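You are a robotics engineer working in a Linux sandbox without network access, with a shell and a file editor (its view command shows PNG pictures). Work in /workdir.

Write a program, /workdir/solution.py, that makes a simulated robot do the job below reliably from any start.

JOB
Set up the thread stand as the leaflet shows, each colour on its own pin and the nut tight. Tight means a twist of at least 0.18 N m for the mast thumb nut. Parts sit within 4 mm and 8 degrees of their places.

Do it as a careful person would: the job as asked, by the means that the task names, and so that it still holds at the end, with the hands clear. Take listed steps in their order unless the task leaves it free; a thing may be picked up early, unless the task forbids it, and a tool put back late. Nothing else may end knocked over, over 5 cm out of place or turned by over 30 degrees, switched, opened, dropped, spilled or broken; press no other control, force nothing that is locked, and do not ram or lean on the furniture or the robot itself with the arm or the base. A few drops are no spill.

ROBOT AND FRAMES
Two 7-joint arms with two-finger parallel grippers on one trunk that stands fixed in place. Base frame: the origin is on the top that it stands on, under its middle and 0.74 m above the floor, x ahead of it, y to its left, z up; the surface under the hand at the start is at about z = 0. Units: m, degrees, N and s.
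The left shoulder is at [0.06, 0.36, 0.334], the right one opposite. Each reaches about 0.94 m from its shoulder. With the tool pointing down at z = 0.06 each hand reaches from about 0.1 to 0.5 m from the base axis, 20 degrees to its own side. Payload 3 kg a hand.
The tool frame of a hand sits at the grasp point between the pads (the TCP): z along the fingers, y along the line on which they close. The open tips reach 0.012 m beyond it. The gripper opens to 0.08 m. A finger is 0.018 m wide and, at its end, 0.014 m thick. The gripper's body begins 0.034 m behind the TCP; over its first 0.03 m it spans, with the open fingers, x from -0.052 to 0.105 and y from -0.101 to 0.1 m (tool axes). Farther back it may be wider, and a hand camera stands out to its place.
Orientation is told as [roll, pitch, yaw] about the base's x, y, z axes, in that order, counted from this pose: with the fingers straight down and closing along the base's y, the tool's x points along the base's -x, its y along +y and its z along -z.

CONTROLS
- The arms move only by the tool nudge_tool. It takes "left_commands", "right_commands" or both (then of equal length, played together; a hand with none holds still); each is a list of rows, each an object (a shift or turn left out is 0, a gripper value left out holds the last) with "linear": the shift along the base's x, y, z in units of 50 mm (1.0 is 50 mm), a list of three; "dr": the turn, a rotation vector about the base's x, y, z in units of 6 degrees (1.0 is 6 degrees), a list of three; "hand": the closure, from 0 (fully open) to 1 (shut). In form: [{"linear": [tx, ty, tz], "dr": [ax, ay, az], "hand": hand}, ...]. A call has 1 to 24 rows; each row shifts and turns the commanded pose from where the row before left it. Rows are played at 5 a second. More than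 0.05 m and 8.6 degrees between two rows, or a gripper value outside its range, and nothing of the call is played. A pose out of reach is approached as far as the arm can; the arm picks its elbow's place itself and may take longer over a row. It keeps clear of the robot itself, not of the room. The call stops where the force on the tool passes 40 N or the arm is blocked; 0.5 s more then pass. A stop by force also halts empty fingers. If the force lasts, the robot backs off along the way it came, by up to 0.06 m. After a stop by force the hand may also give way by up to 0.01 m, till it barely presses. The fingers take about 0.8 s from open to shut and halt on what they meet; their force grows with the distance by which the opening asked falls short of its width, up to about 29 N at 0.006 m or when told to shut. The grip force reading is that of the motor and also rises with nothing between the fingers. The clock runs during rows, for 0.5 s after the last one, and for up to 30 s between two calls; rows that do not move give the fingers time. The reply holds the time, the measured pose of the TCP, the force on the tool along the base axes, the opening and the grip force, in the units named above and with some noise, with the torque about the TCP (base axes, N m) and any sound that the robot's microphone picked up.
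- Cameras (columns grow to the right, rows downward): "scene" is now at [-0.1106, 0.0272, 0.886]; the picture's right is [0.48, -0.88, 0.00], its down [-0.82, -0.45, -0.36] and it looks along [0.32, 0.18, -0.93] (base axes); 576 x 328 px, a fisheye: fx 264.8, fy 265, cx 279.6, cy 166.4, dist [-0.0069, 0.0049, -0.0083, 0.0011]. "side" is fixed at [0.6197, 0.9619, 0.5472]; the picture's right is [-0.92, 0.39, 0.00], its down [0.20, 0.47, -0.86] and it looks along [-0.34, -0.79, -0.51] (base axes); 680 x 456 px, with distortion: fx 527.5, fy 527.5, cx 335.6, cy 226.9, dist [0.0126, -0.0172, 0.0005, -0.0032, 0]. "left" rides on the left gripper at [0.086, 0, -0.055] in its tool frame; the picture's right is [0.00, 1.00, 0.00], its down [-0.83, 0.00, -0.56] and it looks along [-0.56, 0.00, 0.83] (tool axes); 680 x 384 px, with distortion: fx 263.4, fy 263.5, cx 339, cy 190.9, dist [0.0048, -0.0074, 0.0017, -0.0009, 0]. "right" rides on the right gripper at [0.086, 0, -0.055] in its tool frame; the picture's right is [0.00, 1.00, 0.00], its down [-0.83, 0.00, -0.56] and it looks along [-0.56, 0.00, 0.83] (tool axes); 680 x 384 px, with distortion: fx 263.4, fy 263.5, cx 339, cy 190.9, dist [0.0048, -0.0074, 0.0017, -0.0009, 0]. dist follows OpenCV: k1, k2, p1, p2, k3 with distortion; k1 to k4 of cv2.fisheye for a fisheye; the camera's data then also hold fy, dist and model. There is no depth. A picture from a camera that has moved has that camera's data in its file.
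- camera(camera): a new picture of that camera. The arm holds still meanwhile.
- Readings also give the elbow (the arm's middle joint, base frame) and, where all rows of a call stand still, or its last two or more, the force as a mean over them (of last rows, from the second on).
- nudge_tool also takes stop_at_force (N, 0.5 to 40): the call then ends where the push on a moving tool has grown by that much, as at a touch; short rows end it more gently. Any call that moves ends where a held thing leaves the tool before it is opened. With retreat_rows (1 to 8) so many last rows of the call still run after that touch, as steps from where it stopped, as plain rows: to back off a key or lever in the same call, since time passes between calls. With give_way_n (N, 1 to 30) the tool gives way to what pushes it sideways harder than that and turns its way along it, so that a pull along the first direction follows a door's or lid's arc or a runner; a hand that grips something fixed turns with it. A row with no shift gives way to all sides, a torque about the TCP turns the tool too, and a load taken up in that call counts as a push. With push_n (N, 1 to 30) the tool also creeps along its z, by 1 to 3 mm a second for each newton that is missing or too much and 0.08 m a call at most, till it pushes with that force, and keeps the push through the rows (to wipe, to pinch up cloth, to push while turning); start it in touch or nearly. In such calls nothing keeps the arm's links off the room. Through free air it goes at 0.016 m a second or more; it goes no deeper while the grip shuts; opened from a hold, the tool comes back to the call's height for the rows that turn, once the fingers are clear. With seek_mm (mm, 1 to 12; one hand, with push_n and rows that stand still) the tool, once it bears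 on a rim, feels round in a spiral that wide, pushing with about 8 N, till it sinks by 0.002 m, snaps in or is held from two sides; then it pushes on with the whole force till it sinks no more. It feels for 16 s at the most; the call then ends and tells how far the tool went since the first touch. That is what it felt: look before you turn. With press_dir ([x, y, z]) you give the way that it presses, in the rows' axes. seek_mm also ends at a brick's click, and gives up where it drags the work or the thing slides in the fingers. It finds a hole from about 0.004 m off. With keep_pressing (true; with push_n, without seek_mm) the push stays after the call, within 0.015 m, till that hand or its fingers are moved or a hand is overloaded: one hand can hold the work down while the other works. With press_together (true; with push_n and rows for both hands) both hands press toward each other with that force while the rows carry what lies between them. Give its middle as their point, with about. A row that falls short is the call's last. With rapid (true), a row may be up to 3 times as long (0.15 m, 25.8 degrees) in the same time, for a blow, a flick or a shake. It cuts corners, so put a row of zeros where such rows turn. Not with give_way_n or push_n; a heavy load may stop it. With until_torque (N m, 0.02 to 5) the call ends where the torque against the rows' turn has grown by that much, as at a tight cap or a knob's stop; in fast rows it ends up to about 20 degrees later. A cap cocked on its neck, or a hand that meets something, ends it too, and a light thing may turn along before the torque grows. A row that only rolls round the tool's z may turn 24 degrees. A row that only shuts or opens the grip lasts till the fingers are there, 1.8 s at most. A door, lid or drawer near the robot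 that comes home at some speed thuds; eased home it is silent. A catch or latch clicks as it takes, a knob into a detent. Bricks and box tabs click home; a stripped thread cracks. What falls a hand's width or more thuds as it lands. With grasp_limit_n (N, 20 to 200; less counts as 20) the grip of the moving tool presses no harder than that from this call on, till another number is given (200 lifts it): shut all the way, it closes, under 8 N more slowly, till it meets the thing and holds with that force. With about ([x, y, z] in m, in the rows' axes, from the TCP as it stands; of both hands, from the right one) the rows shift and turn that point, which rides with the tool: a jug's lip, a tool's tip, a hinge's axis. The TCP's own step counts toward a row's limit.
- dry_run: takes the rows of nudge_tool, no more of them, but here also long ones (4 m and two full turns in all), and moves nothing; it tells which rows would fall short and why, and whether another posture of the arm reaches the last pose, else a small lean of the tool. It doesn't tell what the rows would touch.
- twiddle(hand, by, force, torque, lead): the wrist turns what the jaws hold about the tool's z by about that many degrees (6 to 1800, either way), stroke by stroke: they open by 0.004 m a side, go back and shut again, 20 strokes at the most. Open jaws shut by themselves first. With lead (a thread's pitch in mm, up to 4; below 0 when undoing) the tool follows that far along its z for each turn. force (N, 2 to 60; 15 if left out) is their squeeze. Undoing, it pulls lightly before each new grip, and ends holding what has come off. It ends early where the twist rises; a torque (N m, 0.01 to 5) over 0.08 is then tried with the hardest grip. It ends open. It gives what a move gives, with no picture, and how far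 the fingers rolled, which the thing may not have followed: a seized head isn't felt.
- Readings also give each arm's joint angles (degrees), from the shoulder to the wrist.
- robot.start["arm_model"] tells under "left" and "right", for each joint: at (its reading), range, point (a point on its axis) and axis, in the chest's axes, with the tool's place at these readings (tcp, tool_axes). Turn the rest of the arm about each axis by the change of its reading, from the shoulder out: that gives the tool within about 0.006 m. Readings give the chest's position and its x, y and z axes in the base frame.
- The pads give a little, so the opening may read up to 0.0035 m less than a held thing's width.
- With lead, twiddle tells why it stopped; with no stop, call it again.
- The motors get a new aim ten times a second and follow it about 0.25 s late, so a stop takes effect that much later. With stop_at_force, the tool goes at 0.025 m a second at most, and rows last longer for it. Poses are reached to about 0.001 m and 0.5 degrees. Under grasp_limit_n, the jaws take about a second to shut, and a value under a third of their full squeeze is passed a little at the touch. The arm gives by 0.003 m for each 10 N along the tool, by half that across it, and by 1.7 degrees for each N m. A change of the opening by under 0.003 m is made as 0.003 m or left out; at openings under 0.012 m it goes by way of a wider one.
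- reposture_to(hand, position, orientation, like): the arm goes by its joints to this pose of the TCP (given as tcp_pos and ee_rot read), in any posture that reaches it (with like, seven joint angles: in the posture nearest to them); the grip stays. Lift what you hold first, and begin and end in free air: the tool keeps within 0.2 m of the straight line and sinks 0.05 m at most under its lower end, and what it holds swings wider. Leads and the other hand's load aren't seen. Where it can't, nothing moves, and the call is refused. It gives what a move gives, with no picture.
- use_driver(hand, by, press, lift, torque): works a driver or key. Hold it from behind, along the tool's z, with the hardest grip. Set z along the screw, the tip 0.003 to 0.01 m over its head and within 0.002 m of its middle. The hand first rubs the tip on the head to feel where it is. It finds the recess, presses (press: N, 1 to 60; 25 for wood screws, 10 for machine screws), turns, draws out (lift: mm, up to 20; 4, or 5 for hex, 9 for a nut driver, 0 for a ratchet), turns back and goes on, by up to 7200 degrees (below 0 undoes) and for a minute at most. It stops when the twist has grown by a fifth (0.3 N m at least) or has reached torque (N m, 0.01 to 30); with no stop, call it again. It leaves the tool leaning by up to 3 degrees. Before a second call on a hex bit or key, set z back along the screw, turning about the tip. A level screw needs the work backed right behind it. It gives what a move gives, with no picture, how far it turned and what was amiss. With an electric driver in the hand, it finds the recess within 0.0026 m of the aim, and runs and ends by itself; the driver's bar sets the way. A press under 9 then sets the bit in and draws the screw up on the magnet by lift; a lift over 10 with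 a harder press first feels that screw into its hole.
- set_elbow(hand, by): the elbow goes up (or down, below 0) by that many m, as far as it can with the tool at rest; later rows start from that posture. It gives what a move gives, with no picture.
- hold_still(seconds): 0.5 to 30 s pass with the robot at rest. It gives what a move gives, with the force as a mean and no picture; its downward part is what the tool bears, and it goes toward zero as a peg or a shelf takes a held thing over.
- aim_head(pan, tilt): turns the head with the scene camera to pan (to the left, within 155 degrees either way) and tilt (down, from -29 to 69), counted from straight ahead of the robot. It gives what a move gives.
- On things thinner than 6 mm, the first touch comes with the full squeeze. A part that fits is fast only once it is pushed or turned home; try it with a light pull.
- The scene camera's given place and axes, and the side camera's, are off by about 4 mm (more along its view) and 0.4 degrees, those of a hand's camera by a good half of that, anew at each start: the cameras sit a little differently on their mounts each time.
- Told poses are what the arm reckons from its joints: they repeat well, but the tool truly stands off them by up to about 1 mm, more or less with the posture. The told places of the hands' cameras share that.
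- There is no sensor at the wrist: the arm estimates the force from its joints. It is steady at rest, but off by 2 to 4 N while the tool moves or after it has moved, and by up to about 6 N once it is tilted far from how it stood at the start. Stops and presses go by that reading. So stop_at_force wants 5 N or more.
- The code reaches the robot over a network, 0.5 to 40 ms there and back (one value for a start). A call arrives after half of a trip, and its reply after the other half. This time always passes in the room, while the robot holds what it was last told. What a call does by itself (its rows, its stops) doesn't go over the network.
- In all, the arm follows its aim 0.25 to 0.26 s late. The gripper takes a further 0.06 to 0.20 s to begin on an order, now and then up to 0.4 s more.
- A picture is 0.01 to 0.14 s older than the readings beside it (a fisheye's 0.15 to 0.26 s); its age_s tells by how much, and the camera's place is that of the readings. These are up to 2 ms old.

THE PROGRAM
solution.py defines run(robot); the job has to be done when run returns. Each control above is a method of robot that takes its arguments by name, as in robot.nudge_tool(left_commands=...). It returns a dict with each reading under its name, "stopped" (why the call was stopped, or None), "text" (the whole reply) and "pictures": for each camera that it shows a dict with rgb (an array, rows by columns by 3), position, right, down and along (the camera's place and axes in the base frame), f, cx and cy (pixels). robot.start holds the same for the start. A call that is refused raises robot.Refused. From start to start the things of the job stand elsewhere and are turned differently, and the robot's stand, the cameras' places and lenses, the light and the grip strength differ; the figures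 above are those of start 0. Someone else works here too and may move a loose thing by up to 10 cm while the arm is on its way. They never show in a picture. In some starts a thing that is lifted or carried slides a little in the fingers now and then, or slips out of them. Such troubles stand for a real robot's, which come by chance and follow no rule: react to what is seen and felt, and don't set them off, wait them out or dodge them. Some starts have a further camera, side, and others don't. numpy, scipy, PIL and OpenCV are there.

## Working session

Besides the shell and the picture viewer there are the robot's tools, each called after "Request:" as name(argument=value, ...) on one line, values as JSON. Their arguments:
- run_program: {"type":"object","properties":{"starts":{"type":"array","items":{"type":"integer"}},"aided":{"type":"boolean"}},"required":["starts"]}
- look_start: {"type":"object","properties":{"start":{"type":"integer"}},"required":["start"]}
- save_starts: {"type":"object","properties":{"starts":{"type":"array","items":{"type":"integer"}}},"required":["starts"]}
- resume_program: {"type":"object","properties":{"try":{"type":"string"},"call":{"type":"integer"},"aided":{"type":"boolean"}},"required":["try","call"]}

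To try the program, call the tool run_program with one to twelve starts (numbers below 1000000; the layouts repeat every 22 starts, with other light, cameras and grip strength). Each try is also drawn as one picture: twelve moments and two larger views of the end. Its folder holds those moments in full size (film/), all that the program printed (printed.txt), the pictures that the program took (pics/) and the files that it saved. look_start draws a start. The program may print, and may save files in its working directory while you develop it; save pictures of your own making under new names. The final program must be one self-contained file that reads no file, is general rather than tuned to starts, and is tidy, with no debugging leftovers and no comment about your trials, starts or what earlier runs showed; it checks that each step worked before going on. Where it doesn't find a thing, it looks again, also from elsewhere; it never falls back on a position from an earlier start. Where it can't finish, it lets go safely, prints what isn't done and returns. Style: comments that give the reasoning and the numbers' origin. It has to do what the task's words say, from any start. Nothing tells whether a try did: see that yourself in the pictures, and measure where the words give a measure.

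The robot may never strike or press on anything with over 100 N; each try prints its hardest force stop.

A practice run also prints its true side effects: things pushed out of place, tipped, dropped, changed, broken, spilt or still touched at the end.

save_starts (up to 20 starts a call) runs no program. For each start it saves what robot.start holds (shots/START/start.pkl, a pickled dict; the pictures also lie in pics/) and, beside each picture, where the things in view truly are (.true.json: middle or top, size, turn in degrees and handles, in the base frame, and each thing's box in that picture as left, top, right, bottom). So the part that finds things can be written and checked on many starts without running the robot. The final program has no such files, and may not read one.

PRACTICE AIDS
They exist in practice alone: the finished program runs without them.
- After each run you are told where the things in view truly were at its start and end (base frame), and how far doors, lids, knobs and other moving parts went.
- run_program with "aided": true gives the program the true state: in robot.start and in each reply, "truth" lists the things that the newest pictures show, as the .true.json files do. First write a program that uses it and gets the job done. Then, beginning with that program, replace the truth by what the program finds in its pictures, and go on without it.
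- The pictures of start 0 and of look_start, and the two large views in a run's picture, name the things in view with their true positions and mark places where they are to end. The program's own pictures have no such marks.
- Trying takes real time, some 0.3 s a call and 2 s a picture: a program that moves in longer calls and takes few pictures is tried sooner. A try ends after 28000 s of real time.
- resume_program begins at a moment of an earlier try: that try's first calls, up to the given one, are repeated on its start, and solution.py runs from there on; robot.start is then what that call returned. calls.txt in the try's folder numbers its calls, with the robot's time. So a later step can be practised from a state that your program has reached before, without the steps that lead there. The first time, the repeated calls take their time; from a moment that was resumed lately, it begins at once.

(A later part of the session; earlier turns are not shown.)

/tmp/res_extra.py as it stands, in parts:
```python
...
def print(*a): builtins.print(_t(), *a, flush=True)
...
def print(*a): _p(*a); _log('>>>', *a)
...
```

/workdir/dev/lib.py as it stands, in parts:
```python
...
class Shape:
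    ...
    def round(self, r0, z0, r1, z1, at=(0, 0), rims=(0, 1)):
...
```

```bash
cd /workdir/dev; cat key.sh; sed -n 760,800p ../runs/042_start204/log.txt | cut -c1-260; echo; sed -n 215,240p ../runs/042_start211/log.txt | cut -c1-400
```

```text
#!/bin/bash
# key.sh RUN [from to] : key lines of a log;  ALL=1 for every line
f=$(ls -d /workdir/runs/$1* | head -1)/log.txt
awk -v a=${2:-0} -v b=${3:-99999} '{t=$0; sub(/^\[ */,"",t); t=t+0; if(t>=a&&t<=b) print}' $f | { if [ -n "$ALL" ]; then cat; else grep -v "\]   \|TRACK\|LOAD\|THREAD True\|SITS True\|SURVEY\|CAL"; fi; } | sed 's/  */ /g' | cut -c1-${W:-190}
[1211.5  202 c586 p118]   nudge r 4.9s [ 533.2 -341.9   42.1] [  0.  -10.  -96.7] F[-1.1 -0.3 -0.3] gap 35.3 stop_at_force=7 
[1211.5  202 c587 p119]   look 119
[1214.1  203 c588 p119]   nudge r 2.6s [ 533.1 -342.2   23.2] [  0.  -10.  -96.7] F[-1.2 -0.6  0.2] gap 35.3 stop_at_force=7 
[1215.6  203 c589 p119]   nudge r 1.5s [ 533.1 -342.2   23.2] [  0.  -10.  -96.7] F[-1.2 -0.6  0.2] gap 16.7  
[1222.0  203 c590 p119]   nudge r 6.4s [ 532.7 -341.4  160.7] [  0.  -10.  -96.7] F[-0.5 -1.1 -0.6] gap 16.7 stop_at_force=20 
[1222.0  203 c590 p119] TOOK nut [ 532.6 -342.6  138.9] tilt 0.0 yaw 0.1 s0.31 gap 16.7 lean 10
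[1223.4  203 c591 p119]   nudge r 1.4s [ 533.3 -341.3  176.2] [  0.  -10.  -96.7] F[-1.1 -1.  -0.5] gap 16.7  
[1224.8  203 c592 p119]   repos r 1.4s [ 519.2 -298.7  186.6] [ -4.6  -9.7 -69.5] F[ 0.2 -0.8 -1.1] gap 16.7 dq [-14.  -8.  19.   1. -13.   4. -13.] err 2.6 rooms [186. 486. 452.  52.] 
[1226.0  203 c593 p119]   repos r 1.2s [ 517.4 -270.8  233.9] [ -6.3 -14.1 -43.1] F[-0.6 -0.2  0. ] gap 16.7 dq [-12.  -8.  17.   1. -12.   4. -13.] err 2.3 rooms [188. 465. 487.  52.] 
[1227.2  203 c594 p119]   repos r 1.2s [ 563.2 -298.   249.9] [ -0.6  -7.  -43.3] F[-1.   0.1 -0.4] gap 16.7 dq [-15.   4.   9.  -6.  17.  -2. -20.] err 0.4 rooms [210. 475. 490.  52.] 
[1228.5  203 c595 p119]   repos r 1.3s [ 611.2 -332.8  263.1] [  9.   -2.  -42.4] F[-1.7  0.1 -1.8] gap 16.7 dq [-17.   5.  11.  -6.  18.  -2. -20.] err 14.0 rooms [246. 465. 490.  52.] 
[1230.4  203 c596 p119]   repos r 1.9s [ 554.  -310.7  221.3] [ -1.6   6.4 -34.3] F[-0.7 -0.4  0.7] gap 16.7 dq [-36.   1.  40.   3.  -7.  10.   0.] err 4.8 rooms [256. 463. 489.  52.] 
[1231.8  203 c597 p119]   repos r 1.4s [ 494.5 -299.5  198.1] [-11.1  15.2 -28. ] F[-1.1 -1.1 -0.4] gap 16.7 dq [-27.   1.  30.   2.  -6.  10.  -1.] err 2.6 rooms [223. 463. 493.  52.] 
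[1233.2  203 c598 p119]   repos r 1.4s [ 438.8 -299.5  192.4] [-19.9  23.1 -22.9] F[-0.8 -2.1  0.7] gap 16.7 dq [-25.   1.  28.   3.  -6.  10.  -1.] err 4.1 rooms [175. 475. 497.  52.] 
[1235.2  203 c599 p119]   repos r 2.0s [ 505.2 -296.   177.2] [ 6.7  4.7 31.5] F[-2.1 -0.7 -0.1] gap 16.7 dq [-25.   6.  20.   5.  -1. -27. -54.] err 1.4 rooms [166. 493. 507.  52.] 
[1237.1  203 c600 p119]   repos r 1.9s [ 569.9 -313.   227. ] [-16.  -15.8  81.2] F[-1.6  0.8 -1.6] gap 16.7 dq [-22.   6.  17.   5.  -1. -27. -53.] err 3.2 rooms [147. 521. 548.  52.] 
[1238.4  203 c601 p119]   repos r 1.3s [ 467.4 -231.8  193.3] [ -7.4 -13.7  96.9] F[-1.7  1.1 -1. ] gap 16.7 dq [-10.   3.  19.  10.   1.   7.  -6.] err 2.5 rooms [105. 469. 524.  52.] 
[1239.5  203 c602 p119]   repos r 1.1s [ 360.  -194.7  169.8] [  0.2 -10.  113.3] F[ 0.3 -0.7 -1.3] gap 16.7 dq [-7.  5. 16. 10. -5.  8. -2.] err 1.8 rooms [ 67. 411. 485.  52.] 
[1239.5  203 c603 p120]   look 120
[1244.5  203 c604 p120]   nudge r 5.0s [ 360.2 -195.1  110.3] [  0.2 -10.  113.2] F[-1.6  0.3 -0.4] gap 16.7 stop_at_force=7 
[1249.4  203 c605 p120]   nudge r 4.9s [ 360.1 -195.1   50. ] [ -0.2  -9.9 113.3] F[-1.  -0.3 -0.1] gap 16.7 stop_at_force=7 
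[1250.8  203 c606 p120]   nudge r 1.4s [ 360.6 -194.4   44.5] [  0.2 -10.  113.2] F[-0.4 -0.8 -0.2] gap 16.7 stop_at_force=7 
[1253.0  203 c607 p120]   nudge r 2.2s [ 361.2 -194.9   31.4] [  0.2 -10.  113.2] F[-0.7 -0.1 -0.2] gap 16.7 stop_at_force=7 stopped in row 9 (right hand): the force on the tool passed its limit 
[1254.8  203 c608 p120]   hold_ r 1.8s [ 361.2 -194.8   31.2] [  0.2 -10.  113.2] F[-0.9 -0.1 -0.2] gap 16.7 seconds=1.2 
[1256.1  203 c609 p120]   nudge r 1.3s [ 361.2 -194.8   31.2] [  0.2 -10.  113.2] F[-0.8 -0.1 -0.3] gap 36.7  
[1258.2  203 c610 p120]   nudge r 2.1s [ 361.5 -194.4   60.6] [  0.3 -10.  113.2] F[-0.6  0.4 -1.2] gap 36.7 stop_at_force=7 
[1258.2  203 c610 p120] PLAN right nut [ 360.6 -193.7    9. ] tilt 0.0 yaw -150.0 s0.31 -> nut cost 2.9
[1259.9  204 c611 p120]   nudge r 1.7s [ 361.5 -195.    90.7] [  0.2 -10.  113.2] F[-0.6  0.3  0.1] gap 36.7  
[1261.2  204 c612 p120]   repos r 1.3s [ 521.6 -230.6  205. ] [-18.1  10.9 107. ] F[-1.   0.6 -0.6] gap 36.7 dq [-15. -20.   7. -13.  -9.  -1.   9.] err 4.4 rooms [ 75. 368. 387.  52.] 
[1262.7  204 c613 p120]   repos r 1.5s [ 447.7 -207.5  191. ] [-10.5   6.9 113.3] F[ 0.  -0.2 -0.8] gap 36.7 dq [ 29.  -1. -23.   7.   2.   8.  -2.] err 0.4 rooms [ 99. 363. 398.  52.] 
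[1264.3  204 c614 p120]   repos r 1.6s [ 360.7 -194.2  159.8] [ -0.2  -0.1 120.1] F[-0.5 -0.4 -0.8] gap 36.7 dq [ 30.   1. -25.   7.  -3.   8.   0.] err 2.1 rooms [ 84. 348. 397.  52.] 
[1264.3  204 c615 p121]   look 121
[1264.3  204 c615 p121] >>> Once more: a nut is not where it was.
[1266.1  204 c616 p121]   nudge r 1.8s [ 360.9 -194.2  159.8] [ -0.1  -0.1 120. ] F[-0.4 -0.4 -0.8] gap 79.3  
[1268.2  204 c617 p121]   repos r 2.1s [ 380.2 -173.6  192.3] [16.1  6.9 61.4] F[-2.4 -0.8 -1.1] gap 79.3 dq [  8.   8. -14. -16.  -3.  25.  59.] err 0.5 rooms [112. 352. 403.  52.] 
[1270.3  204 c618 p121]   repos r 2.1s [ 403.6 -193.   236.6] [ 0.1 33.8  0.1] F[-0.4 -1.   1. ] gap 79.3 dq [  7.   8. -14. -16.  -3.  25.  59.] err 12.7 rooms [202. 389. 411.  52.] 
[1270.3  204 c619 p122]   look 122
[1272.3  204 c620 p122]   repos r 2.0s [ 365.1 -188.1  234.3] [17.7  7.5 44.6] F[-1.7 -0.4 -0.5] gap 79.3 dq [-14. -20.  17.  18.  15. -16. -54.] err 1.3 rooms [142. 391. 396.  52.] 
[1274.3  204 c621 p122]   repos r 2.0s [ 349.  -273.2  193.3] [-0.1 -0.2 80.2] F[-0.6  0.9 -0.4] gap 79.3 dq [-13. -20.  16.  18.  14. -16. -53.] err 3.1 rooms [ 49. 378. 390.  52.] 
[1274.3  204 c622 p123]   look 123
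[1277.1  204 c623 p123]   repos r 2.8s [ 343.  -196.8  197.3] [ 0.2 -0.1 10.3] F[-1.3 -0.3 -1.1] gap 79.3 dq [ 16.   8.  -6.  -4. -10.  -4.  89.] err 0.4 rooms [ 55. 338. 382.  52.] 

[ 334.7   98 c171 p41]   repos l 2.0s [391.1 -48.2 172.5] [  0.4  -0.1 -65.4] F[-0.5  1.   2.6] gap 47.4 dq [ 15. -11.   0.  18.   0.  -7.  10.] err 0.3 rooms [254. 127. 167.  52.] 
[ 336.0   98 c172 p41]   repos l 1.3s [413.2 105.7 161.7] [  0.4  -0.1 -60.1] F[ 1.4 -0.2  1.6] gap 47.4 dq [ 15. -11.  -0.  18.   0.  -7.  10.] err 6.2 rooms [189. 264. 315.  52.] 
[ 338.2   98 c173 p41]   nudge l 2.2s [439.3 120.4 161.1] [  0.4  -0.2 -60.1] F[1.6 0.8 2.4] gap 47.4 stop_at_force=7 
[ 338.2   98 c174 p42]   look 42
[ 338.2   98 c174 p42] LOAD 42 0.91 hold [-0.2 -0.7 13.7] [-0.1 -0.1 -0.2] moved [-0.1  0.5  0.1] 
[ 338.2   98 c174 p42] TRACK [42] base [354.6  51.    0.3] tilt 0.1 yaw 0.1 s0.87  | 
[ 341.2   98 c175 p42]   nudge l 3.0s [414.  106.2 161.7] [  0.4  -0.2 -60.1] F[1.  0.6 1. ] gap 47.4 stop_at_force=7 
[ 342.3   98 c176 p42]   nudge l 1.1s [412.4 109.1 162.7] [  0.    0.  -60.1] F[-1.1  0.7  2.1] gap 47.4 stop_at_force=7 
[ 346.4   98 c177 p42]   nudge l 4.1s [412.1 108.9 116.1] [  0.    0.  -60.6] F[2.7 1.  1.8] gap 47.4 stop_at_force=7 
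[ 346.4   98 c178 p43]   look 43
[ 346.4   98 c178 p43] LOAD 43 0.95 hold [-0.3 -0.7 13.8] [ 0.  -0.2 -0. ] moved [-0.2  0.5  0.3] 
[ 346.4   98 c178 p43] TRACK [42, 43] base [354.7  51.5   0.7] tilt 0.1 yaw 0.1 s0.87  | 
[ 348.0   98 c179 p43]   nudge l 1.6s [413.5 109.1 107.4] [  0.    0.  -60.1] F[ 1.1 -0.6  1.8] gap 47.4 stop_at_force=7 
[ 350.2   98 c180 p43]   nudge l 2.2s [413.2 109.3  99.4] [  0.    0.  -60.1] F[ 1.9 -1.6  1.3] gap 16.0 stop_at_force=7 stopped in row 7 (left hand): the held thing left the tool; the comman
[ 351.0   98 c181 p43]   hold_ l 0.8s [413.2 109.1 102.1] [  0.    0.  -60.1] F[ 1.2 -0.4  2.2] gap 0.0 seconds=1.2 stopped (left hand): the force on the tool passed its limit at 52 N (t
[ 352.7   98 c182 p43]   nudge l 1.7s [413.3 109.  102.1] [  0.    0.  -60.1] F[ 1.5 -0.8  1. ] gap 68.9  
[ 352.7   98 c182 p43] >>> It may have fallen into place: the pad has slipped out of the fingers.
[ 354.1   98 c183 p43]   nudge l 1.4s [413.1 108.8 114.8] [  0.    0.  -60.1] F[ 0.1 -0.4  0.5] gap 68.9 stop_at_force=12 
[ 354.1   98 c184 p44]   look 44
[ 354.1   98 c184 p44] TRACK [44] base [354.5  51.7   0.8] tilt 0.0 yaw 0.0 s0.87  | 
[ 354.1   98 c184 p44] SITS True [44] pad [412.5 109.7  14.8] tilt 0.0 yaw 0.0 s0.95 off [ 0.1  0.4 -0.9] 
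[ 354.1  104 c184 p44] PLAN right pad [ 153.6 -244.7    0.5] tilt 0.0 yaw 0.1 s0.91 -> pad for khaki cost 8.3
[ 361.6  104 c185 p44]   nudge l 7.5s [413.3 108.7 159.5] [  0.    0.  -60.1] F[ 2.3 -2.   2.5] gap 68.9  
[ 363.0  104 c186 p44]   repos l 1.4s [506.5 264.9 196.9] [  0.   -0.2 -40.2] F[ 3.5 -0.1  2. ] gap 68.9 dq [25. -2. -2. -5. -0.  7.  4.] err 1.8 rooms [190. 371. 432.  52.] 
[ 364.6  104 c187 p44]   repos l 1.6s [525.  455.3 236.6] [ -0.1   0.  -20.1] F[ 2.5 -0.9  1.4] gap 68.9 dq [24. -2. -0. -5.  0.  7.  3.] err 1.8 rooms [213. 459. 457.  52.] 
[ 366.0  104 c188 p44]   repos l 1.4s [459.4 640.2 280.6] [ 0.1 -0.1 -0.1] F[-0.1  0.   2.2] gap 68.9 dq [27. -2. -4. -5. -0.  7.  3.] err 1.0 rooms [232. 460. 482.  52.] 
```

```bash
cd /workdir/dev; cat src/8_rig.py; cat src/9a_watch.py
```

```text
# --------------------------------------------------------------------- moves

TOUCH = 7  # N; the force reading is off by up to 4 N in motion
GENTLE = 3 * MM  # a row's length on the way down: the blow at a touch grows with the speed
BERTHS = [(0.46, 0.64), (0.44, 0.56), (0.38, 0.5), (0.44, 0.45)]  # for the idle hand: as far out as there is room
LENS, GAZE = np.array([0.086, 0, -0.055]), unit(np.array([-0.56, 0, 0.83]))  # of a hand camera


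class Mishap(Exception):
    """A step didn't go as planned; it may be tried again."""


class Refusal(Mishap):
    """The controller won't go this way; nothing has moved."""


def viewpoint(target, away, yaw=0, pitch=0):
    """The tool pose whose camera looks at the target; at a pitch of 34 degrees it looks straight down."""
    axes = about_z(yaw * DEG) @ about_y(pitch * DEG) @ TOOL_DOWN
    return pose(np.array(target) - axes @ (LENS + away * GAZE), axes)


def rows_along(poses):
    shifts = np.diff(poses[:, :3, 3], axis=0) / 0.05
    turns = turn_of(poses[1:, :3, :3] @ poses[:-1, :3, :3].swapaxes(1, 2)) / (6 * DEG)
    return [{'linear': shift, 'dr': swing} for shift, swing in zip(shifts.tolist(), turns.tolist())]


class Rig:
    """The robot. One hand works at a time, while the other is parked."""

    def __init__(self, robot):
        self.robot, self.readings = robot, robot.start
        self.world = World(robot.start)
        self.cameras = {hand: Camera() for hand in HANDS}
        self.hand, self.parked = None, {}
        self.load, self.width = None, None  # the part in the hand, and its width between the fingers
        self.grasp, self.hold = None, None  # the tool's pose in its frame: when it was taken, and now

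    @property
    def tool(self):
        axes = Rotation.from_euler('xyz', self.readings[f'{self.hand}_ee_rot'], degrees=True).as_matrix()
        return pose(self.readings[f'{self.hand}_tcp_pos'], axes @ TOOL_DOWN)

    @property
    def gap(self):
        return self.readings[f'{self.hand}_finger_gap']

    @property
    def cloud(self):
        """The points of the hand and its load, in the tool's frame."""
        points = hand_points(self.gap)
        return np.r_[points, carry(inverse(self.hold), self.load.shape.bulk)] if self.load else points

    def posture(self, hand):
        return np.radians(self.readings[f'{hand}_joint angles']) * self.world.arms[hand].signs

    def planner(self):
        return Planner(self.world, self.hand, self.posture(other_hand(self.hand)), self.load)

    def shun(self, postures):
        self.world.shun(self.hand, postures, self.posture(other_hand(self.hand)))

    def call(self, control, **arguments):
        """Use a control of the robot; returns why it was stopped, or None."""
        try:
            self.readings = getattr(self.robot, control)(**arguments)
        except self.robot.Refused as refusal:
            if 'like' in arguments:
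                self.shun(strides(self.posture(self.hand), np.radians(arguments['like']) * self.world.arms[self.hand].signs, 0.2))
            raise Refusal(f'{control} was refused: {refusal}') from refusal
        if self.load:
            self.load.pose = self.tool @ inverse(self.hold)
        return self.readings['stopped']

    def nudge(self, rows, **options):
        return self.act('nudge_tool', **{f'{self.hand}_commands': rows}, **options)

    def act(self, control, **arguments):
        """The same, and see that the load is still there."""
        stopped = self.call(control, **arguments)
        if self.load and stopped:
            self.call('hold_still', seconds=1.2)  # jaws that have lost their load need this long to shut
        # They may have shut on a pin or on the mast's tenon instead; or on a cone's neck, which still holds it.
        if self.load and self.gap < min(0.65 * self.width, 0.02):
            part = self.load
            self.release()
            self.world.forget(part)
            raise Mishap(f'the {part.shape.name} has slipped out of the fingers')
        return stopped

    def move(self, poses, **options):
        """Go through the poses and let the arm settle. The rows are counted from the measured
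        pose, which takes out what friction has left of the last move."""
        for first in range(0, len(poses), 20):
            path = np.r_[[self.tool], leg(self.tool, poses[first], 0.045), poses[first + 1:first + 20]]
            stopped = self.nudge(rows_along(path)[:22] + [{}] * 2, **options)
            if stopped:
                return stopped
            if distance(self.tool, path[-1]) > 8 * MM:
                self.shun(self.posture(self.hand)[None])
                raise Mishap(f'the {self.hand} arm fell short')
        return None

    def go_straight(self, goal):
        stopped = distance(self.tool, goal) > 3 * MM and self.move(leg(self.tool, goal))
        if stopped:
            raise Mishap(f'the {self.hand} arm was stopped: {stopped}')

    def feel_to(self, goal, step=STEP, force=TOUCH):
        """Go straight and slowly, up to a touch. True if it got there."""
        if goal[2, 3] < self.tool[2, 3] - 5 * MM:
            step = min(step, GENTLE)
        return not self.move(leg(self.tool, goal, step), stop_at_force=force)

    def set_gap(self, gap):
        if abs(gap - self.gap) > 2 * MM:
            self.nudge([{'hand': float(np.clip(1 - gap / 0.08, 0, 1))}, {}, {}])

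    def release(self):
        self.load = None
        self.set_gap(opening(self.width))

    def go_by_joints(self, posture):
        arm = self.world.arms[self.hand]
        tool = arm.tools(posture[None])[0]
        angles = Rotation.from_matrix(tool[:3, :3] @ TOOL_DOWN).as_euler('xyz', degrees=True)
        return self.act('reposture_to', hand=self.hand, position=tool[:3, 3].tolist(),
                        orientation=angles.tolist(), like=np.degrees(posture * arm.signs).tolist())

    def cross(self, postures):
        """Go through the postures; if the arm is stopped, it draws back to the last one."""
        for posture in postures:
            before, stopped = self.posture(self.hand), self.go_by_joints(posture)
            if stopped:
                self.go_by_joints(before)
                raise Mishap(f'the {self.hand} arm was stopped: {stopped}')

    def within_reach(self, goal):
        rows = rows_along(np.r_[[self.tool], leg(self.tool, goal)])
        return 'fall short' not in self.robot.dry_run(**{f'{self.hand}_commands': rows})['text']

    def approach(self, options, level=0.0, extra_cost=None):
        """Go to the station of the best of these options, and return its pose."""
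        for attempt in range(4):  # where the controller has kept the arm from a way, another is planned
            margins = self.world.margins.copy()
            try:
                return self.try_approach(options, level, extra_cost, straight=attempt == 0)
            except Mishap as mishap:
                if (margins == self.world.margins).all() and not isinstance(mishap, Refusal):
                    raise
        raise Mishap(f'the {self.hand} arm is kept from going there')

    def try_approach(self, options, level, extra_cost, straight):
        planner, cloud = self.planner(), self.cloud
        extra_cost = extra_cost or (lambda posture: 0.1 * abs(posture - self.posture(self.hand)).sum())
        stances = sorted(planner.stances(options, cloud, level), key=lambda way: way[0] + extra_cost(way[2]))
        for _, index, posture in stances[:6]:
            goal, top = options[index].tool, station(options[index], cloud, level)
            here, high = planner.way_out(self.posture(self.hand), self.tool, cloud)
            route = planner.route(here, planner.way_out(posture, top, cloud)[0], cloud, straight)
            if route is not None:
                self.go_straight(high)
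                self.cross(route)
                self.go_straight(top)
                if distance(top, goal) < MM or self.within_reach(goal):
                    return goal
        raise Mishap(f'the {self.hand} arm finds no way there')

    def go_to_any(self, tools):
        """Go to the first of these poses in free air that can be reached."""
        solids = np.r_[self.world.obstacles(self.load), LOOSE[None]]
        free = np.flatnonzero(room_left(carry(np.array(tools), self.cloud), solids) > ROOMY)
        self.approach([Option(0.4 * rank, tools[index], UP) for rank, index in enumerate(free)])

    def park(self):
        side = 1 if self.hand == 'left' else -1
        self.go_to_any([pose([x, side * y, z], TOOL_DOWN) for x, y in BERTHS for z in (0.28, 0.32)])
        self.parked[self.hand] = self.posture(self.hand)

    def use(self, hand):
        if hand != self.hand:
            self.hand = other_hand(hand)
            self.park()
            self.hand = hand

    def look(self):
        picture = self.robot.camera(camera=self.hand)['pictures'][self.hand]
        return View(picture, self.cameras[self.hand], self.tool, self.gap)


# ------------------------------------------------------------- keeping watch

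# In the order in which they are searched for: what is tall hides what is low.
COUNTS = {BASE: 1, MAST: 1, CONE: 4, HOLDER: 4, ARM: 2, PAD: 4, NUT: 1, SPACER: 1}
GONE = 0.3  # a part that the picture supports less than this is not where it was
STRIPS = {'right': (-0.42, -0.22, -0.02), 'left': (0.08, 0.3, 0.52)}  # y of the overview's pictures
# The threads, on a cone's shoulder: brightness against the table, and blue against green.
THREADS = {'black cone': (0.19, 1.05), 'green cone': (0.29, 0.61), 'khaki cone': (0.66, 0.71), 'white cone': (0.9, 1.0)}
SHOULDER = Shape.circle(18.5, 101.6, count=24)[0]
# How far a part may be from where it is thought to be: in the jaws (tool's axes), the mast in its
# socket, and a part on its pin.
IN_HAND = [1.5 * MM, MM, 1.5 * MM, 0.5 * DEG, 2 * DEG, DEG]
IN_SOCKET = [1.5 * MM, 1.5 * MM, 0.7 * MM, 0.5 * DEG, 0.5 * DEG, 2 * DEG]
ON_PIN = [1.5 * MM, 1.5 * MM, 4 * MM, DEG, DEG, 4 * DEG]
# Where fits begin (mm): for a load, along the tool's x and z; for the mast's top, along its x and y.
SLIDES = [(0, 0), (0, 4), (4, 0), (-4, 0), (0, -4), (0, 8), (0, 14), (0, 20), (0, 27), (0, 34)]
SWAYS = [(0, 0), (2.5, 0), (-2.5, 0), (0, 2.5), (0, -2.5)]


def around(point, reach):
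    return point[0] - reach, point[0] + reach, point[1] - reach, point[1] + reach


def thread_misfit(cone, name):
    level, blue = np.median(cone.tints, axis=0) if cone.tints else THREADS[name]
    return (np.log(level / THREADS[name][0]) / 0.3) ** 2 + ((blue - THREADS[name][1]) / 0.08) ** 2


class Watch(Rig):
    """Finds the parts, and keeps track of them."""

    def __init__(self, robot):
        super().__init__(robot)
        self.steps = leaflet()
        self.seats = [seat for step in self.steps for seat in step]
        self.overviews = 0
        self.astray = False  # the stand has been missed at its place

    def known(self, shape):
        return [part for part in self.world.parts if part.shape is shape]

    def loose(self, shape):
        return [part for part in self.known(shape) if all(seat.part is not part for seat in self.seats)]

    def carrier(self, seat):
        return self.known(seat.carrier)[0]

    def place_of(self, seat):
        return self.carrier(seat).pose @ seat.local

    def in_view(self, part):
        """What may hide a part; a load is among each picture's own screens."""
        return [other for other in self.world.parts + self.world.screens if other is not part and other is not self.load]

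    def relocate(self, part, frame):
        """All that is on the stand moves with the base, and what is on the mast with that."""
        change = frame @ inverse(part.pose)
        for seat in self.seats:
            if seat.part and part.shape in (BASE, seat.carrier):
                seat.part.pose = change @ seat.part.pose
        part.pose = frame

    def views_from(self, stations):
        """A picture from each list of alternative tool poses, as far as the arm gets there."""
        views = []
        for tools in stations:
            try:
                self.go_to_any(tools)
                views.append(self.look())
            except Mishap as mishap:
                print(f'A picture is left out: {mishap}')
        return views

    def overview(self, hand, pitch):
        """Pictures of this hand's half of the table, from other places each time."""
        dx, dy = -0.05 * np.sin(2.4 * self.overviews), 0.06 * np.sin(1.3 * self.overviews)
        x = 0.5 - 0.18 * pitch / 20 + dx
        self.use(hand)
        self.set_gap(0.08)
        strips = sorted(STRIPS[hand], key=lambda y: abs(y - self.tool[1, 3]))
        return self.views_from([[viewpoint((x + ahead, share * y + dy, 0), 0.41 - pitch * MM + higher, pitch=pitch)
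                                 for share in (1, 0.85) for ahead in (0, 0.05) for higher in (0, 0.03)]
                                for y in strips])

    def overviews_by_both(self):
        """Steeply down, which shows the flat parts best; aslant, for the tall ones; and back toward the robot."""
        pitches = (20, 0, 40)
        rows = [{pitch: self.overview(hand, pitch) for pitch in sorted(pitches)} for hand in (self.hand, other_hand(self.hand))]
        self.overviews += 1
        return [view for pitch in pitches for row in rows for view in row[pitch]]

    def views_round(self, point, away):
        """Two pictures of a spot, with the hand turned far apart; or, near the robot, from over either side."""
        return self.views_from([[viewpoint(point, away + more, side * yaw) for more in (0, 0.05, 0.1) for yaw in (60, 80, 40, 20)]
                                + [viewpoint(point + [0.03, side * aside, 0], 0.35, pitch=34) for aside in (0.12, 0.06)]
                                for side in (1, -1)])

    def find(self, shape, views, area=TABLE):
        """Add those parts of a shape that are missing, as far as the pictures show them."""
        count, others, found = COUNTS[shape] - len(self.known(shape)), self.in_view(None), []
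        if shape in (CONE, ARM):  # these are laid out on the left: those pictures first, to save time
            views = sorted(views, key=lambda view: view.camera is not self.cameras['left'])
        # A leaning part is sought only near where one was lost. In a single picture, too much passes for one.
        for tilts in filter(None, [(0,), FALLEN.get(shape), area != TABLE and LEANING.get(shape)][:len(views)]):
            doubt = shape is NUT and tilts is FALLEN[NUT]  # from afar, a nut on its side passes for a standing one
            if count and (doubt or sum(part.score > SURE for part in found) < count):
                found = distinct(found + search(shape, count, views, others, self.world, area, tilts))[:count]
        if found and shape in self.world.lost:
            found[0].tints = self.world.lost.pop(shape).tints
        for part in found:  # seen from afar, a part may seem to be sunk into the table
            sunk = min(0, room_left(carry(part.pose[None], part.shape.bulk), self.world.floors)[0])
            part.pose = shifted(part.pose, -UP * sunk)
        self.world.parts += found
        for view in views if shape is CONE else []:
            self.note_threads(view)

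    def note_threads(self, view):
        for cone in self.loose(CONE):
            spots = carry(cone.pose, SHOULDER)
            spots = spots[view.sees(spots, solids_of(self.world.parts))]
            if len(spots) > 8 and tilt(cone.pose) < 20 * DEG:
                rgb = np.median(view.colours(spots), axis=0) + 1
                cone.tints.append((rgb.mean() / view.light, rgb[2] / rgb[1]))

    def calibrate(self, away, views):
        """Fit each camera's offset on its mount, together with the base, which it sees from two more
        sides for this. Those pictures are added to the views."""
        base = self.known(BASE)[0]
        for hand in (self.hand, other_hand(self.hand)):
            self.use(hand)
            for view in self.views_round(base.middle, away):
                self.watch(view)
                views.append(view)
            own = [view for view in views if view.camera is self.cameras[hand]]
            fit(base, own, self.in_view(base), LEVEL, (8, 6, 4, 3, 2, 2),
                prior=at_height(levelled(base.pose), 0), camera=self.cameras[hand])

    def find_mast(self, views):
        """Its rest stands at the back, well to the right of the base. Straight edges of other things
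        may pass for it, so it has to be borne out from two more sides."""
        area, refuted = (0.3, TABLE[1], TABLE[2], self.known(BASE)[0].pose[1, 3] - 0.12), []
        for _ in range(3):
            for mast in search(MAST, 1, views, self.world.parts + refuted, self.world, area):
                self.use('right')
                near, rest = self.views_round(mast.middle, 0.28), Part(RACK, mast.pose)
                if near and settle(mast, near, self.world.parts + [rest], self.world)[0] > FOUND:
                    self.world.parts.append(mast)
                    self.world.furnish(mast)
                    return
                refuted.append(mast)

    def survey(self):
        """Find the base and calibrate on it; find the mast, which tells where the furniture is;
        calibrate from nearer by; and find the rest."""
        for self.hand in HANDS:  # a hand may start close to the wall or low over the mast
            self.feel_to(pose([min(self.tool[0, 3], 0.5), self.tool[1, 3], 0.29], self.tool[:3, :3]))
        self.use(other_hand(self.hand))
        while not self.known(MAST):
            if self.overviews == 3:
                raise Unfinished('the base or the mast was not found')
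            views = self.overviews_by_both()
            of_base = views.copy()
            self.find(BASE, views)
            if self.known(BASE):
                self.calibrate(0.38, of_base)  # from there, the hand is over all that might be in the way
                self.find_mast(sorted(views, key=lambda view: view.tool[2, 2]))  # the slanting views first
        self.calibrate(0.25, of_base)
        for _ in range(2):
            for shape in COUNTS:
                self.find(shape, views)
            if len(self.world.parts) == sum(COUNTS.values()) or self.overviews > 1:
                break
            views = self.overviews_by_both()

    def hunt(self, shape, wanted):
        """Look for a part where it was lost; and all over the table, if fewer are at hand than are wanted."""
        if shape in self.world.lost:
            spot = self.world.lost[shape].middle * [1, 1, 0]
            spot[0] = np.clip(spot[0], 0.2, 0.5)
            self.use('left' if spot[1] > 0 else 'right')
            self.set_gap(0.08)
            above = [viewpoint(spot + [ahead, 0, 0], away, pitch=34) for away in (0.33, 0.38) for ahead in (0, 0.05)]
            self.find(shape, self.views_from([above]) + self.views_round(spot, 0.3), around(spot, 0.2))
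        for _ in range(2):
            if len(self.loose(shape)) < wanted:
                self.find(shape, self.overviews_by_both())
        if len(self.loose(shape)) < wanted:
            raise Unfinished(f'a {shape.name} was not found')

    def hunt_stand(self):
        """Look all over the table for the base, which takes along all that is on it."""
        base, self.astray = self.known(BASE)[0], False
        others = [part for shape in COUNTS for part in self.loose(shape) if part is not base]
        for again in search(BASE, 1, self.overviews_by_both(), others, self.world):
            self.relocate(base, again.pose)

    def watch(self, view):
        """Follow those loose things in the picture that someone has moved."""
        for part in [part for shape in COUNTS for part in self.loose(shape) if part is not self.load]:
            if distance(part.pose, view.pose) > 0.42:
                continue
            others = self.in_view(part)
            score, shown = best_fit(Part(part.shape, part.pose), [view], others, [(part.pose, LEVEL, 0)], (5, 3, 2), 1.3)
            if shown > 0.5 and score < GONE + 0.1:
                for again in search(part.shape, 1, [view], others, self.world, around(part.middle, 0.13)):
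                    if again.score > score + 0.25:
                        self.relocate(part, again.pose)
        self.note_threads(view)

    def sighting(self, part, views, starts, spread, needed=True):
        """Where close pictures show a part of the stand; None if they show too little of it."""
        probe, trials = Part(part.shape, None), [(start, spread, 0) for start in starts]
        score, shown = best_fit(probe, views, self.in_view(part), trials, (8, 5, 3, 2, 2), 1.5, enough=0.75)
        self.astray = needed and score < GONE and shown > 0.3 * len(views)
        if self.astray:
            raise Mishap(f'the {part.shape.name} is not where it was')
        return probe.pose if score > GONE and shown > 0.25 else None

    def track(self, seat, views):
        """Fit the base to close pictures; and for a seat on the mast, which has play in its socket,
        also the mast. Once a guide arm hides it, that arm's middle tells where its top is."""
        base = self.known(BASE)[0]
        frame = self.sighting(base, views, [levelled(base.pose)], LEVEL, needed=seat.carrier is BASE)
        if frame is not None:
            self.relocate(base, frame)
        if seat.carrier is MAST:
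            socket, *arms = [other for other in self.seats[:self.seats.index(seat)] if other.shape in (MAST, ARM)]
            upright = self.place_of(socket)
            mark, start = (arms[-1].part, upright @ arms[-1].local) if arms else (socket.part, upright)
            sways = [pose(np.array([x, y, 0]) * MM, about_z(yaw * DEG)) for yaw in (0, 2.5, -2.5) for x, y in SWAYS]
            frame = self.sighting(mark, views, [start @ sway for sway in sways], IN_SOCKET)
            if frame is not None:
                self.relocate(socket.part, shifted(upright, (frame - start)[:3, 3]) if arms else frame)

    def look_at_load(self):
        """A picture, from which the load's place in the jaws is measured: it may have slid."""
        view, tool = self.look(), self.tool
        # The foam pads squash; the fingers' own pads give 1.4 mm on them.
        part = Part(PAD.squeezed(self.gap + 1.4 * MM, self.grasp[:3, 1]) if self.load.shape is PAD else self.load.shape, None)
        slides = [pose(np.array([x, 0, z]) * MM, about_y(angle * DEG))
                  for angle in (0, 8, -8, 16, -16) for x, z in SLIDES]
        holds = [self.grasp, self.hold] + [self.grasp @ inverse(slide) for slide in slides[1:]]
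        trials = [(tool @ inverse(hold), (tool[:3, :3], IN_HAND), 0.05 * (index == 0)) for index, hold in enumerate(holds)]
        self.load.score, _ = best_fit(part, [view], [], trials, (8, 5, 3, 2, 2), slack=1.5, enough=SURE)
        if part.score < GONE:
            raise Mishap(f'the {part.shape.name} is not seen in the jaws')
        self.load.pose, self.hold = part.pose, inverse(part.pose) @ tool
        view.screens = np.r_[view.screens, part.solids()]
        return view

    def sits(self, seat, views):
        """Fit the seat's part, at any height on its pin. True if it is home: within the job's 4 mm,
        or well within them by a single picture, which can't tell a shift from a change of height."""
        part, place = seat.part, self.place_of(seat)
        trials = [(shifted(place, UP * height), ON_PIN, 0.1 * (height == 0))
                  for height in np.arange(0, seat.entry, 5 * MM)]
        score, _ = best_fit(part, views, self.in_view(part), trials, (6, 4, 3, 2), 1.5, enough=SURE)
        if score < GONE or distance(part.pose, place) > (4 if len(views) > 1 else 2.5) * MM:
            return False
        part.pose = place
        return True
```

```bash
cd /workdir/dev; ./key.sh 042_start204 1150 1700 | cut -c1-220; cat ../runs/042_start204/printed.txt | tail -20; ALL=1 ./key.sh 042_start204 1195 1216; cat src/7_grips.py
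```

```text
[1157.9 202 c575 p117] PLAN right nut [ 533.2 -343.1 1.4] tilt 0.0 yaw 0.0 s0.71 -> STAGE cost 9.9
[1222.0 203 c590 p119] TOOK nut [ 532.6 -342.6 138.9] tilt 0.0 yaw 0.1 s0.31 gap 16.7 lean 10
[1258.2 203 c610 p120] PLAN right nut [ 360.6 -193.7 9. ] tilt 0.0 yaw -150.0 s0.31 -> nut cost 2.9
[1264.3 204 c615 p121] >>> Once more: a nut is not where it was.
[1279.9 208 c625 p124] PLAN right nut [ 368.5 -189.6 21.2] tilt 89.6 yaw -157.1 s0.73 -> STAGE cost 15.9
[1314.2 208 c637 p126] TOOK nut [ 368.1 -189.8 158.7] tilt 89.6 yaw -154.7 s0.74 gap 25.0 lean 60
[1338.0 209 c648 p127] PLAN right nut [ 359.9 -193.4 9. ] tilt 0.0 yaw 119.9 s0.74 -> nut cost 4.4
[1363.3 209 c658 p129] TOOK nut [ 359.9 -193.5 144.2] tilt 0.0 yaw 119.9 s0.79 gap 25.1 lean 0
[1562.1 210 c683 p133] >>> The thread stand is set up, and its nut is tight.
[1562.1 210 c683 p133] >>> END
[ 122.8   40 c94 p28] survey 18 parts
[ 544.4  107 c272 p61] Once more: a holder is not where it was.
[1264.3  204 c615 p121] Once more: a nut is not where it was.
[1562.1  210 c683 p133] The thread stand is set up, and its nut is tight.
[1562.1  210 c683 p133] END
[1197.1 202 c580 p117] repos r 2.3s [ 464.5 -552.6 249. ] [ -5.2 1. -19. ] F[-1.6 -1.8 -0.1] gap 35.3 dq [ 21. 6. -17. -2. -12. -3. 31.] err 0.7 rooms [208. 463. 509. 52.] 
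[1198.5 202 c581 p117] repos r 1.4s [ 488.3 -544.2 218.2] [-13.3 -4.3 -36.6] F[-0.6 -1.4 1.1] gap 35.3 dq [ 22. 6. -18. -2. -12. -3. 32.] err 1.5 rooms [193. 463. 532. 52.] 
[1200.0 202 c582 p117] repos r 1.5s [ 517.9 -437.8 174.6] [ -8.2 -6.6 -66.2] F[-1.5 -1.3 -0.1] gap 35.3 dq [ 30. 8. -17. -0. 13. -4. 33.] err 4.0 rooms [194. 468. 495. 52.] 
[1201.6 202 c583 p117] repos r 1.6s [ 533.1 -341.3 161.6] [ 0.1 -10. -96.8] F[ 0.1 -0.6 -0.9] gap 35.3 dq [ 32. 8. -19. -0. 13. -5. 33.] err 2.3 rooms [187. 476. 431. 52.] 
[1201.6 202 c584 p118] look 118
[1206.6 202 c585 p118] nudge r 5.0s [ 533.4 -341.2 101.3] [ 0. -10. -96.7] F[-0.5 -0.9 -0.1] gap 35.3 stop_at_force=7 
[1211.5 202 c586 p118] nudge r 4.9s [ 533.2 -341.9 42.1] [ 0. -10. -96.7] F[-1.1 -0.3 -0.3] gap 35.3 stop_at_force=7 
[1211.5 202 c587 p119] look 119
[1214.1 203 c588 p119] nudge r 2.6s [ 533.1 -342.2 23.2] [ 0. -10. -96.7] F[-1.2 -0.6 0.2] gap 35.3 stop_at_force=7 
[1215.6 203 c589 p119] nudge r 1.5s [ 533.1 -342.2 23.2] [ 0. -10. -96.7] F[-1.2 -0.6 0.2] gap 16.7 
# ----------------------------------------------------------- grips and seats

# Where the fingers take a part: (height of the TCP on its axis, width there, cost), in mm.
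# Deep grips come first, since they leave room for a part to slide.
GRIPS = {PAD: [(14, 58, 0)], HOLDER: [(37, 36, 0), (46, 34, 1.5), (52, 33, 3)],
         CONE: [(92, 49, 0), (117, 29, 1), (70, 54, 1.5)], MAST: [(191, 10, 0), (150, 14, 1)],
         ARM: [(8, 20, 0), (12, 20, 3.5)], SPACER: [(14.5, 24, 0)], NUT: [(15.5, 25, 0)]}
LYING_GRIPS = {HOLDER: [(28, 38, 0)], MAST: [(160, 14, 0), (135, 14, 1)], SPACER: [(9, 24, 0)], NUT: [(11.5, 25, 0)]}
SPINS = {MAST: 4, ARM: 2}  # a square part is taken across its flats; a round one from any side
LEANS = (0, 10, -10, 20, -20, 26, -26, 32, -32, 45, -45, 60, -60, 75, -75, 90, -90, 110, -110, 135, -135)
TIPS = {shape: (0, 10, -10, 20, -20) for shape in (HOLDER, SPACER, NUT)}  # these topple only beyond 38 degrees


class Seat:
    """Where a part belongs, in the frame of what carries it (mm).

    entry is the height over the seat at which the part meets its pin or hole, and drop
    how far it may slide by itself if the hand can't follow. play is the miss that still enters.
    """

    def __init__(self, name, shape, carrier, place, entry, drop, play, degrees=0):
        self.name, self.shape, self.carrier, self.part = name, shape, carrier, None
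        self.local = pose(np.array(place) * MM, about_z(degrees * DEG))
        self.entry, self.drop, self.play = np.array([entry, drop, play]) * MM


def leaflet():
    """The seats in the leaflet's steps. Seen from the FRONT label, the cones are black and white
    in front and green and khaki behind; the lower arm serves black and khaki."""
    pins = {'black': (-1, 1), 'white': (-1, -1), 'green': (1, 1), 'khaki': (1, -1)}
    pins = {colour: np.array(side) * PIN_PITCH for colour, side in pins.items()}
    on_pad = PLATE_TOP + 10
    return [
        [Seat(f'pad for {colour}', PAD, BASE, [*pin, PLATE_TOP], PIN_TOP - PLATE_TOP, 48, 2.5)
         for colour, pin in pins.items()],
        [Seat(f'holder for {colour}', HOLDER, BASE, [*pin, on_pad], PIN_TOP - on_pad, 12, 1.8)
         for colour, pin in pins.items()],
        [Seat('mast', MAST, BASE, [0, 0, PLATE_TOP], 46 - PLATE_TOP, 0, 2.5, degrees=45)],
        [Seat(f'{colour} cone', CONE, BASE, [*pin, on_pad], PIN_TOP - on_pad, 0, 5) for colour, pin in pins.items()],
        [Seat('lower guide arm', ARM, MAST, [0, 0, 176], 44, 12, 2.5, degrees=90)],
        [Seat('spacer', SPACER, MAST, [0, 0, 182], 38, 6, 2.5)],
        [Seat('upper guide arm', ARM, MAST, [0, 0, 200], 20, 0, 2.5)],
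        [Seat('nut', NUT, MAST, [0, 0, 206], 14, 0, 1.4)]]


def spins(count):
    return [pose(axes=about_z(2 * np.pi * index / count)) for index in range(count)]


def grips(part):
    """For each grip: its cost, the tool's pose in the part's frame, the part's width there,
    and the tool poses that take the part so."""
    upright = tilt(part.pose) < 40 * DEG
    table = GRIPS[part.shape] if upright else LYING_GRIPS.get(part.shape, GRIPS[part.shape])
    blind = part.shape is ARM  # a camera that leans down to a guide arm sees nothing beyond it
    holds = [(cost + abs(abs(lean) - (0 if upright else 45)) / 15 + 1.5 * (blind and lean < 0),
              pose(UP * height * MM, about_y(lean * DEG) @ TOOL_DOWN), width * MM)
             for height, width, cost in table for lean in LEANS if abs(lean) <= 60 or not upright]
    if part.shape is PAD and upright:  # a grip 4 mm short of the middle spares some reach; much more would squeeze the pad out
        holds += [(cost + 3, shifted(hold, [-np.sign(hold[0, 2]) * 4 * MM, 0, 0]), width)
                  for cost, hold, width in holds if 0.4 < abs(hold[0, 2]) < 0.8]
    return [(cost, hold, width, [part.pose @ spin @ hold for spin in spins(SPINS.get(part.shape, 36))])
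            for cost, hold, width in sorted(holds, key=lambda grip: grip[0])]


def any_grips(part):
    """The same for a part that is only to be moved: by its sides or by its ends, however it lies.
    A short one may be taken a little askew; a long one away from its middle, and with one end of
    the palm raised. The fingertips have to reach below its axis."""
    axis, holds = part.pose[:3, 0 if part.shape is ARM else 2], []
    ways = [(askew, 0, 0) for askew in (0, 12, -12)]
    if part.shape in (MAST, ARM):
        ways = list(product([0], (0, 14, -14), (0, 35, -35, 70, -70)))
    for lean, quarter, back, (askew, roll, offset) in product(LEANS[:11], range(0, 360, 90), (0, 5, 9), ways):
        yaw = np.arctan2(axis[1], axis[0]) + (quarter + askew) * DEG
        axes = about_z(yaw) @ turn(np.array([roll * DEG, 0, 0])) @ about_y(lean * DEG) @ TOOL_DOWN
        tool = pose(part.middle + (offset * axis - back * axes[:, 2]) * MM, axes)
        hold = inverse(part.pose) @ tool
        width = np.ptp(part.shape.bulk @ hold[:3, 1])
        if width < 0.062:
            holds.append((abs(lean) / 15 + back / 5 + abs(offset) / 35 + bool(askew or roll), hold, width, [tool]))
    return sorted(holds, key=lambda grip: grip[0])


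def centred(shape, hold):
    """The hold after the jaws have shut: they draw the part to their middle."""
    if abs(hold[2, 1]) > 0.5:  # held by its ends
        return shifted(hold, UP * (shape.height / 2 - hold[2, 3]))
    return shifted(hold, -hold[:3, 1] * (hold[:2, 1] @ hold[:2, 3]))


def standing_poses(spot):
    return [pose(spot) @ spin for spin in spins(12)]


def lying_poses(world, part, spot):
    """The part at the spot as it lies now, facing any way in which it has room."""
    lying = shifted(part.pose, -np.r_[part.middle[:2], lowest(part)])
    frames = np.array(standing_poses(spot)) @ lying
    return frames[room_left(carry(frames, part.shape.bulk), world.obstacles(part)) > 0.01]


def opening(width):
    return min(0.08, width + 0.011)


def usable(tool):
    """The fingers point downward, and close about level."""
    return tool[2, 2] < -np.cos(70 * DEG) and abs(tool[2, 1]) < np.sin(22 * DEG)


def hand_options(world, tools, gap, solids, rise_by=0.0, floor=0.0, most_lift=6 * MM, aslant=False):
    """Those tool poses that leave the hand room, down to them from straight above or, if that is
    allowed, along the fingers. A pose is raised as far as the table asks, and by up to rise_by
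    for other things."""
    cloud, options = hand_points(gap), []
    for tool in filter(usable, tools):
        points = carry(tool, cloud)
        lift = max(0, 2 * MM - min(room_left(points[None], world.floors)[0], points[:, 2].min() - floor))
        if lift > most_lift + rise_by:
            continue
        cost, rise = np.inf, 0
        for extra in np.arange(lift, max(lift, rise_by) + MM / 2, 2 * MM):
            if extra / (30 * MM) > cost:
                break
            room = room_left((points + UP * extra)[None], solids)[0]
            if room > SNUG:
                cost, rise = min((cost, rise), (3 * ramp(room, 7 * MM, SNUG) + extra / (30 * MM), extra))
        cost += 2.5 * inside(points[::8], world.cloths).any()
        shares = (0, 0.4, 1) if aslant and tool[2, 2] > -np.cos(8 * DEG) else (0,)
        for share in shares if cost < np.inf else ():
            slant = UP + share * (tool[:3, 2] / tool[2, 2] - UP)
            room = room_left(points + UP * rise + np.array([0.015, 0.04, 0.08])[:, None, None] * slant, solids).min()
            if room > SNUG:
                options.append(Option(cost + share + 2 * ramp(room, 12 * MM, SNUG) + lift / (3 * MM),
                                      shifted(tool, UP * rise), slant))
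    return options


def pick_options(world, part, tools, width):
    on_slats = part.shape is ARM and lowest(part) > SLAT_TOP - 3 * MM
    lying_mast = part.shape is MAST and tilt(part.pose) > 40 * DEG  # the fingertips' corners will do for it
    return hand_options(world, tools, opening(width), world.obstacles(), floor=max(0, lowest(part) - 7 * MM * on_slats),
                        most_lift=(12 if lying_mast else 6) * MM, aslant=part.shape is not MAST or lying_mast)


def place_options(world, part, goals, hold, width, drop, tips=(0,)):
    """Tool poses that put the part, held so, at one of the goal poses; or tipped by one of some
    angles, from which it falls square by itself."""
    options, solids = [], world.obstacles(part)
    for tip in tips:
        tipped = pose(axes=turn(hold[:3, 1] * tip * DEG))
        tipped = shifted(tipped, -UP * carry(tipped, part.shape.bulk)[:, 2].min() * (tip != 0))
        found = hand_options(world, [goal @ tipped @ hold for goal in goals], opening(width), solids, rise_by=drop)
        options += [option._replace(cost=option.cost + abs(tip) / 8) for option in found]
    return options
```

```bash
cd /workdir/runs; for k in pad holder mast cone "guide arm" spacer nut; do echo "== $k"; cat 03[1-9]_*/log.txt 04*_*/log.txt 2>/dev/null | grep "TOOK $k" | sed -E 's/.* s([0-9.-]+) gap ([0-9.]+).*/\1 \2/' | python3 -c "
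import sys,numpy as np
a=np.array([l.split() for l in sys.stdin],float)
print(len(a),'score pct',np.percentile(a[:,0],[0,1,5,50]).round(2),'lowest',a[np.argsort(a[:,0])[:6]].tolist())
print('gaps',np.unique(a[:,1].round(),return_counts=True))
"; done
```

```text
== pad
230 score pct [0.46 0.66 0.78 0.93] lowest [[0.46, 48.4], [0.61, 49.7], [0.66, 46.9], [0.66, 47.5], [0.67, 47.6], [0.68, 47.2]]
gaps (array([46., 47., 48., 49., 50.]), array([ 11,  81, 100,  32,   6]))
== holder
218 score pct [0.61 0.62 0.64 0.75] lowest [[0.61, 33.6], [0.62, 33.3], [0.62, 32.9], [0.63, 35.4], [0.63, 33.1], [0.63, 32.8]]
gaps (array([31., 32., 33., 34., 35., 36., 37., 38., 51.]), array([  1,   6,  26,   6,  53, 121,   3,   1,   1]))
== mast
58 score pct [0.52 0.61 0.67 0.8 ] lowest [[0.52, 10.5], [0.67, 10.1], [0.67, 10.1], [0.67, 10.0], [0.68, 9.9], [0.7, 9.9]]
gaps (array([10., 13., 14.]), array([54,  3,  1]))
== cone
219 score pct [0.53 0.61 0.68 0.81] lowest [[0.53, 47.3], [0.54, 48.3], [0.61, 47.5], [0.61, 47.0], [0.64, 47.3], [0.65, 47.3]]
gaps (array([26., 27., 47., 48., 49.]), array([  3,   7, 124,  84,   1]))
== guide arm
111 score pct [0.74 0.75 0.8  0.87] lowest [[0.74, 19.8], [0.75, 19.5], [0.76, 19.5], [0.76, 19.6], [0.77, 19.6], [0.79, 19.5]]
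gaps (array([19., 20.]), array([22, 89]))
== spacer
53 score pct [0.76 0.76 0.8  0.9 ] lowest [[0.76, 22.4], [0.76, 23.1], [0.78, 22.9], [0.81, 23.2], [0.81, 23.1], [0.82, 21.9]]
gaps (array([22., 23., 24.]), array([ 8, 42,  3]))
== nut
89 score pct [0.31 0.63 0.69 0.78] lowest [[0.31, 16.7], [0.67, 25.2], [0.67, 25.0], [0.68, 17.0], [0.69, 24.5], [0.69, 24.8]]
gaps (array([17., 24., 25., 26.]), array([ 6, 26, 53,  4]))
```

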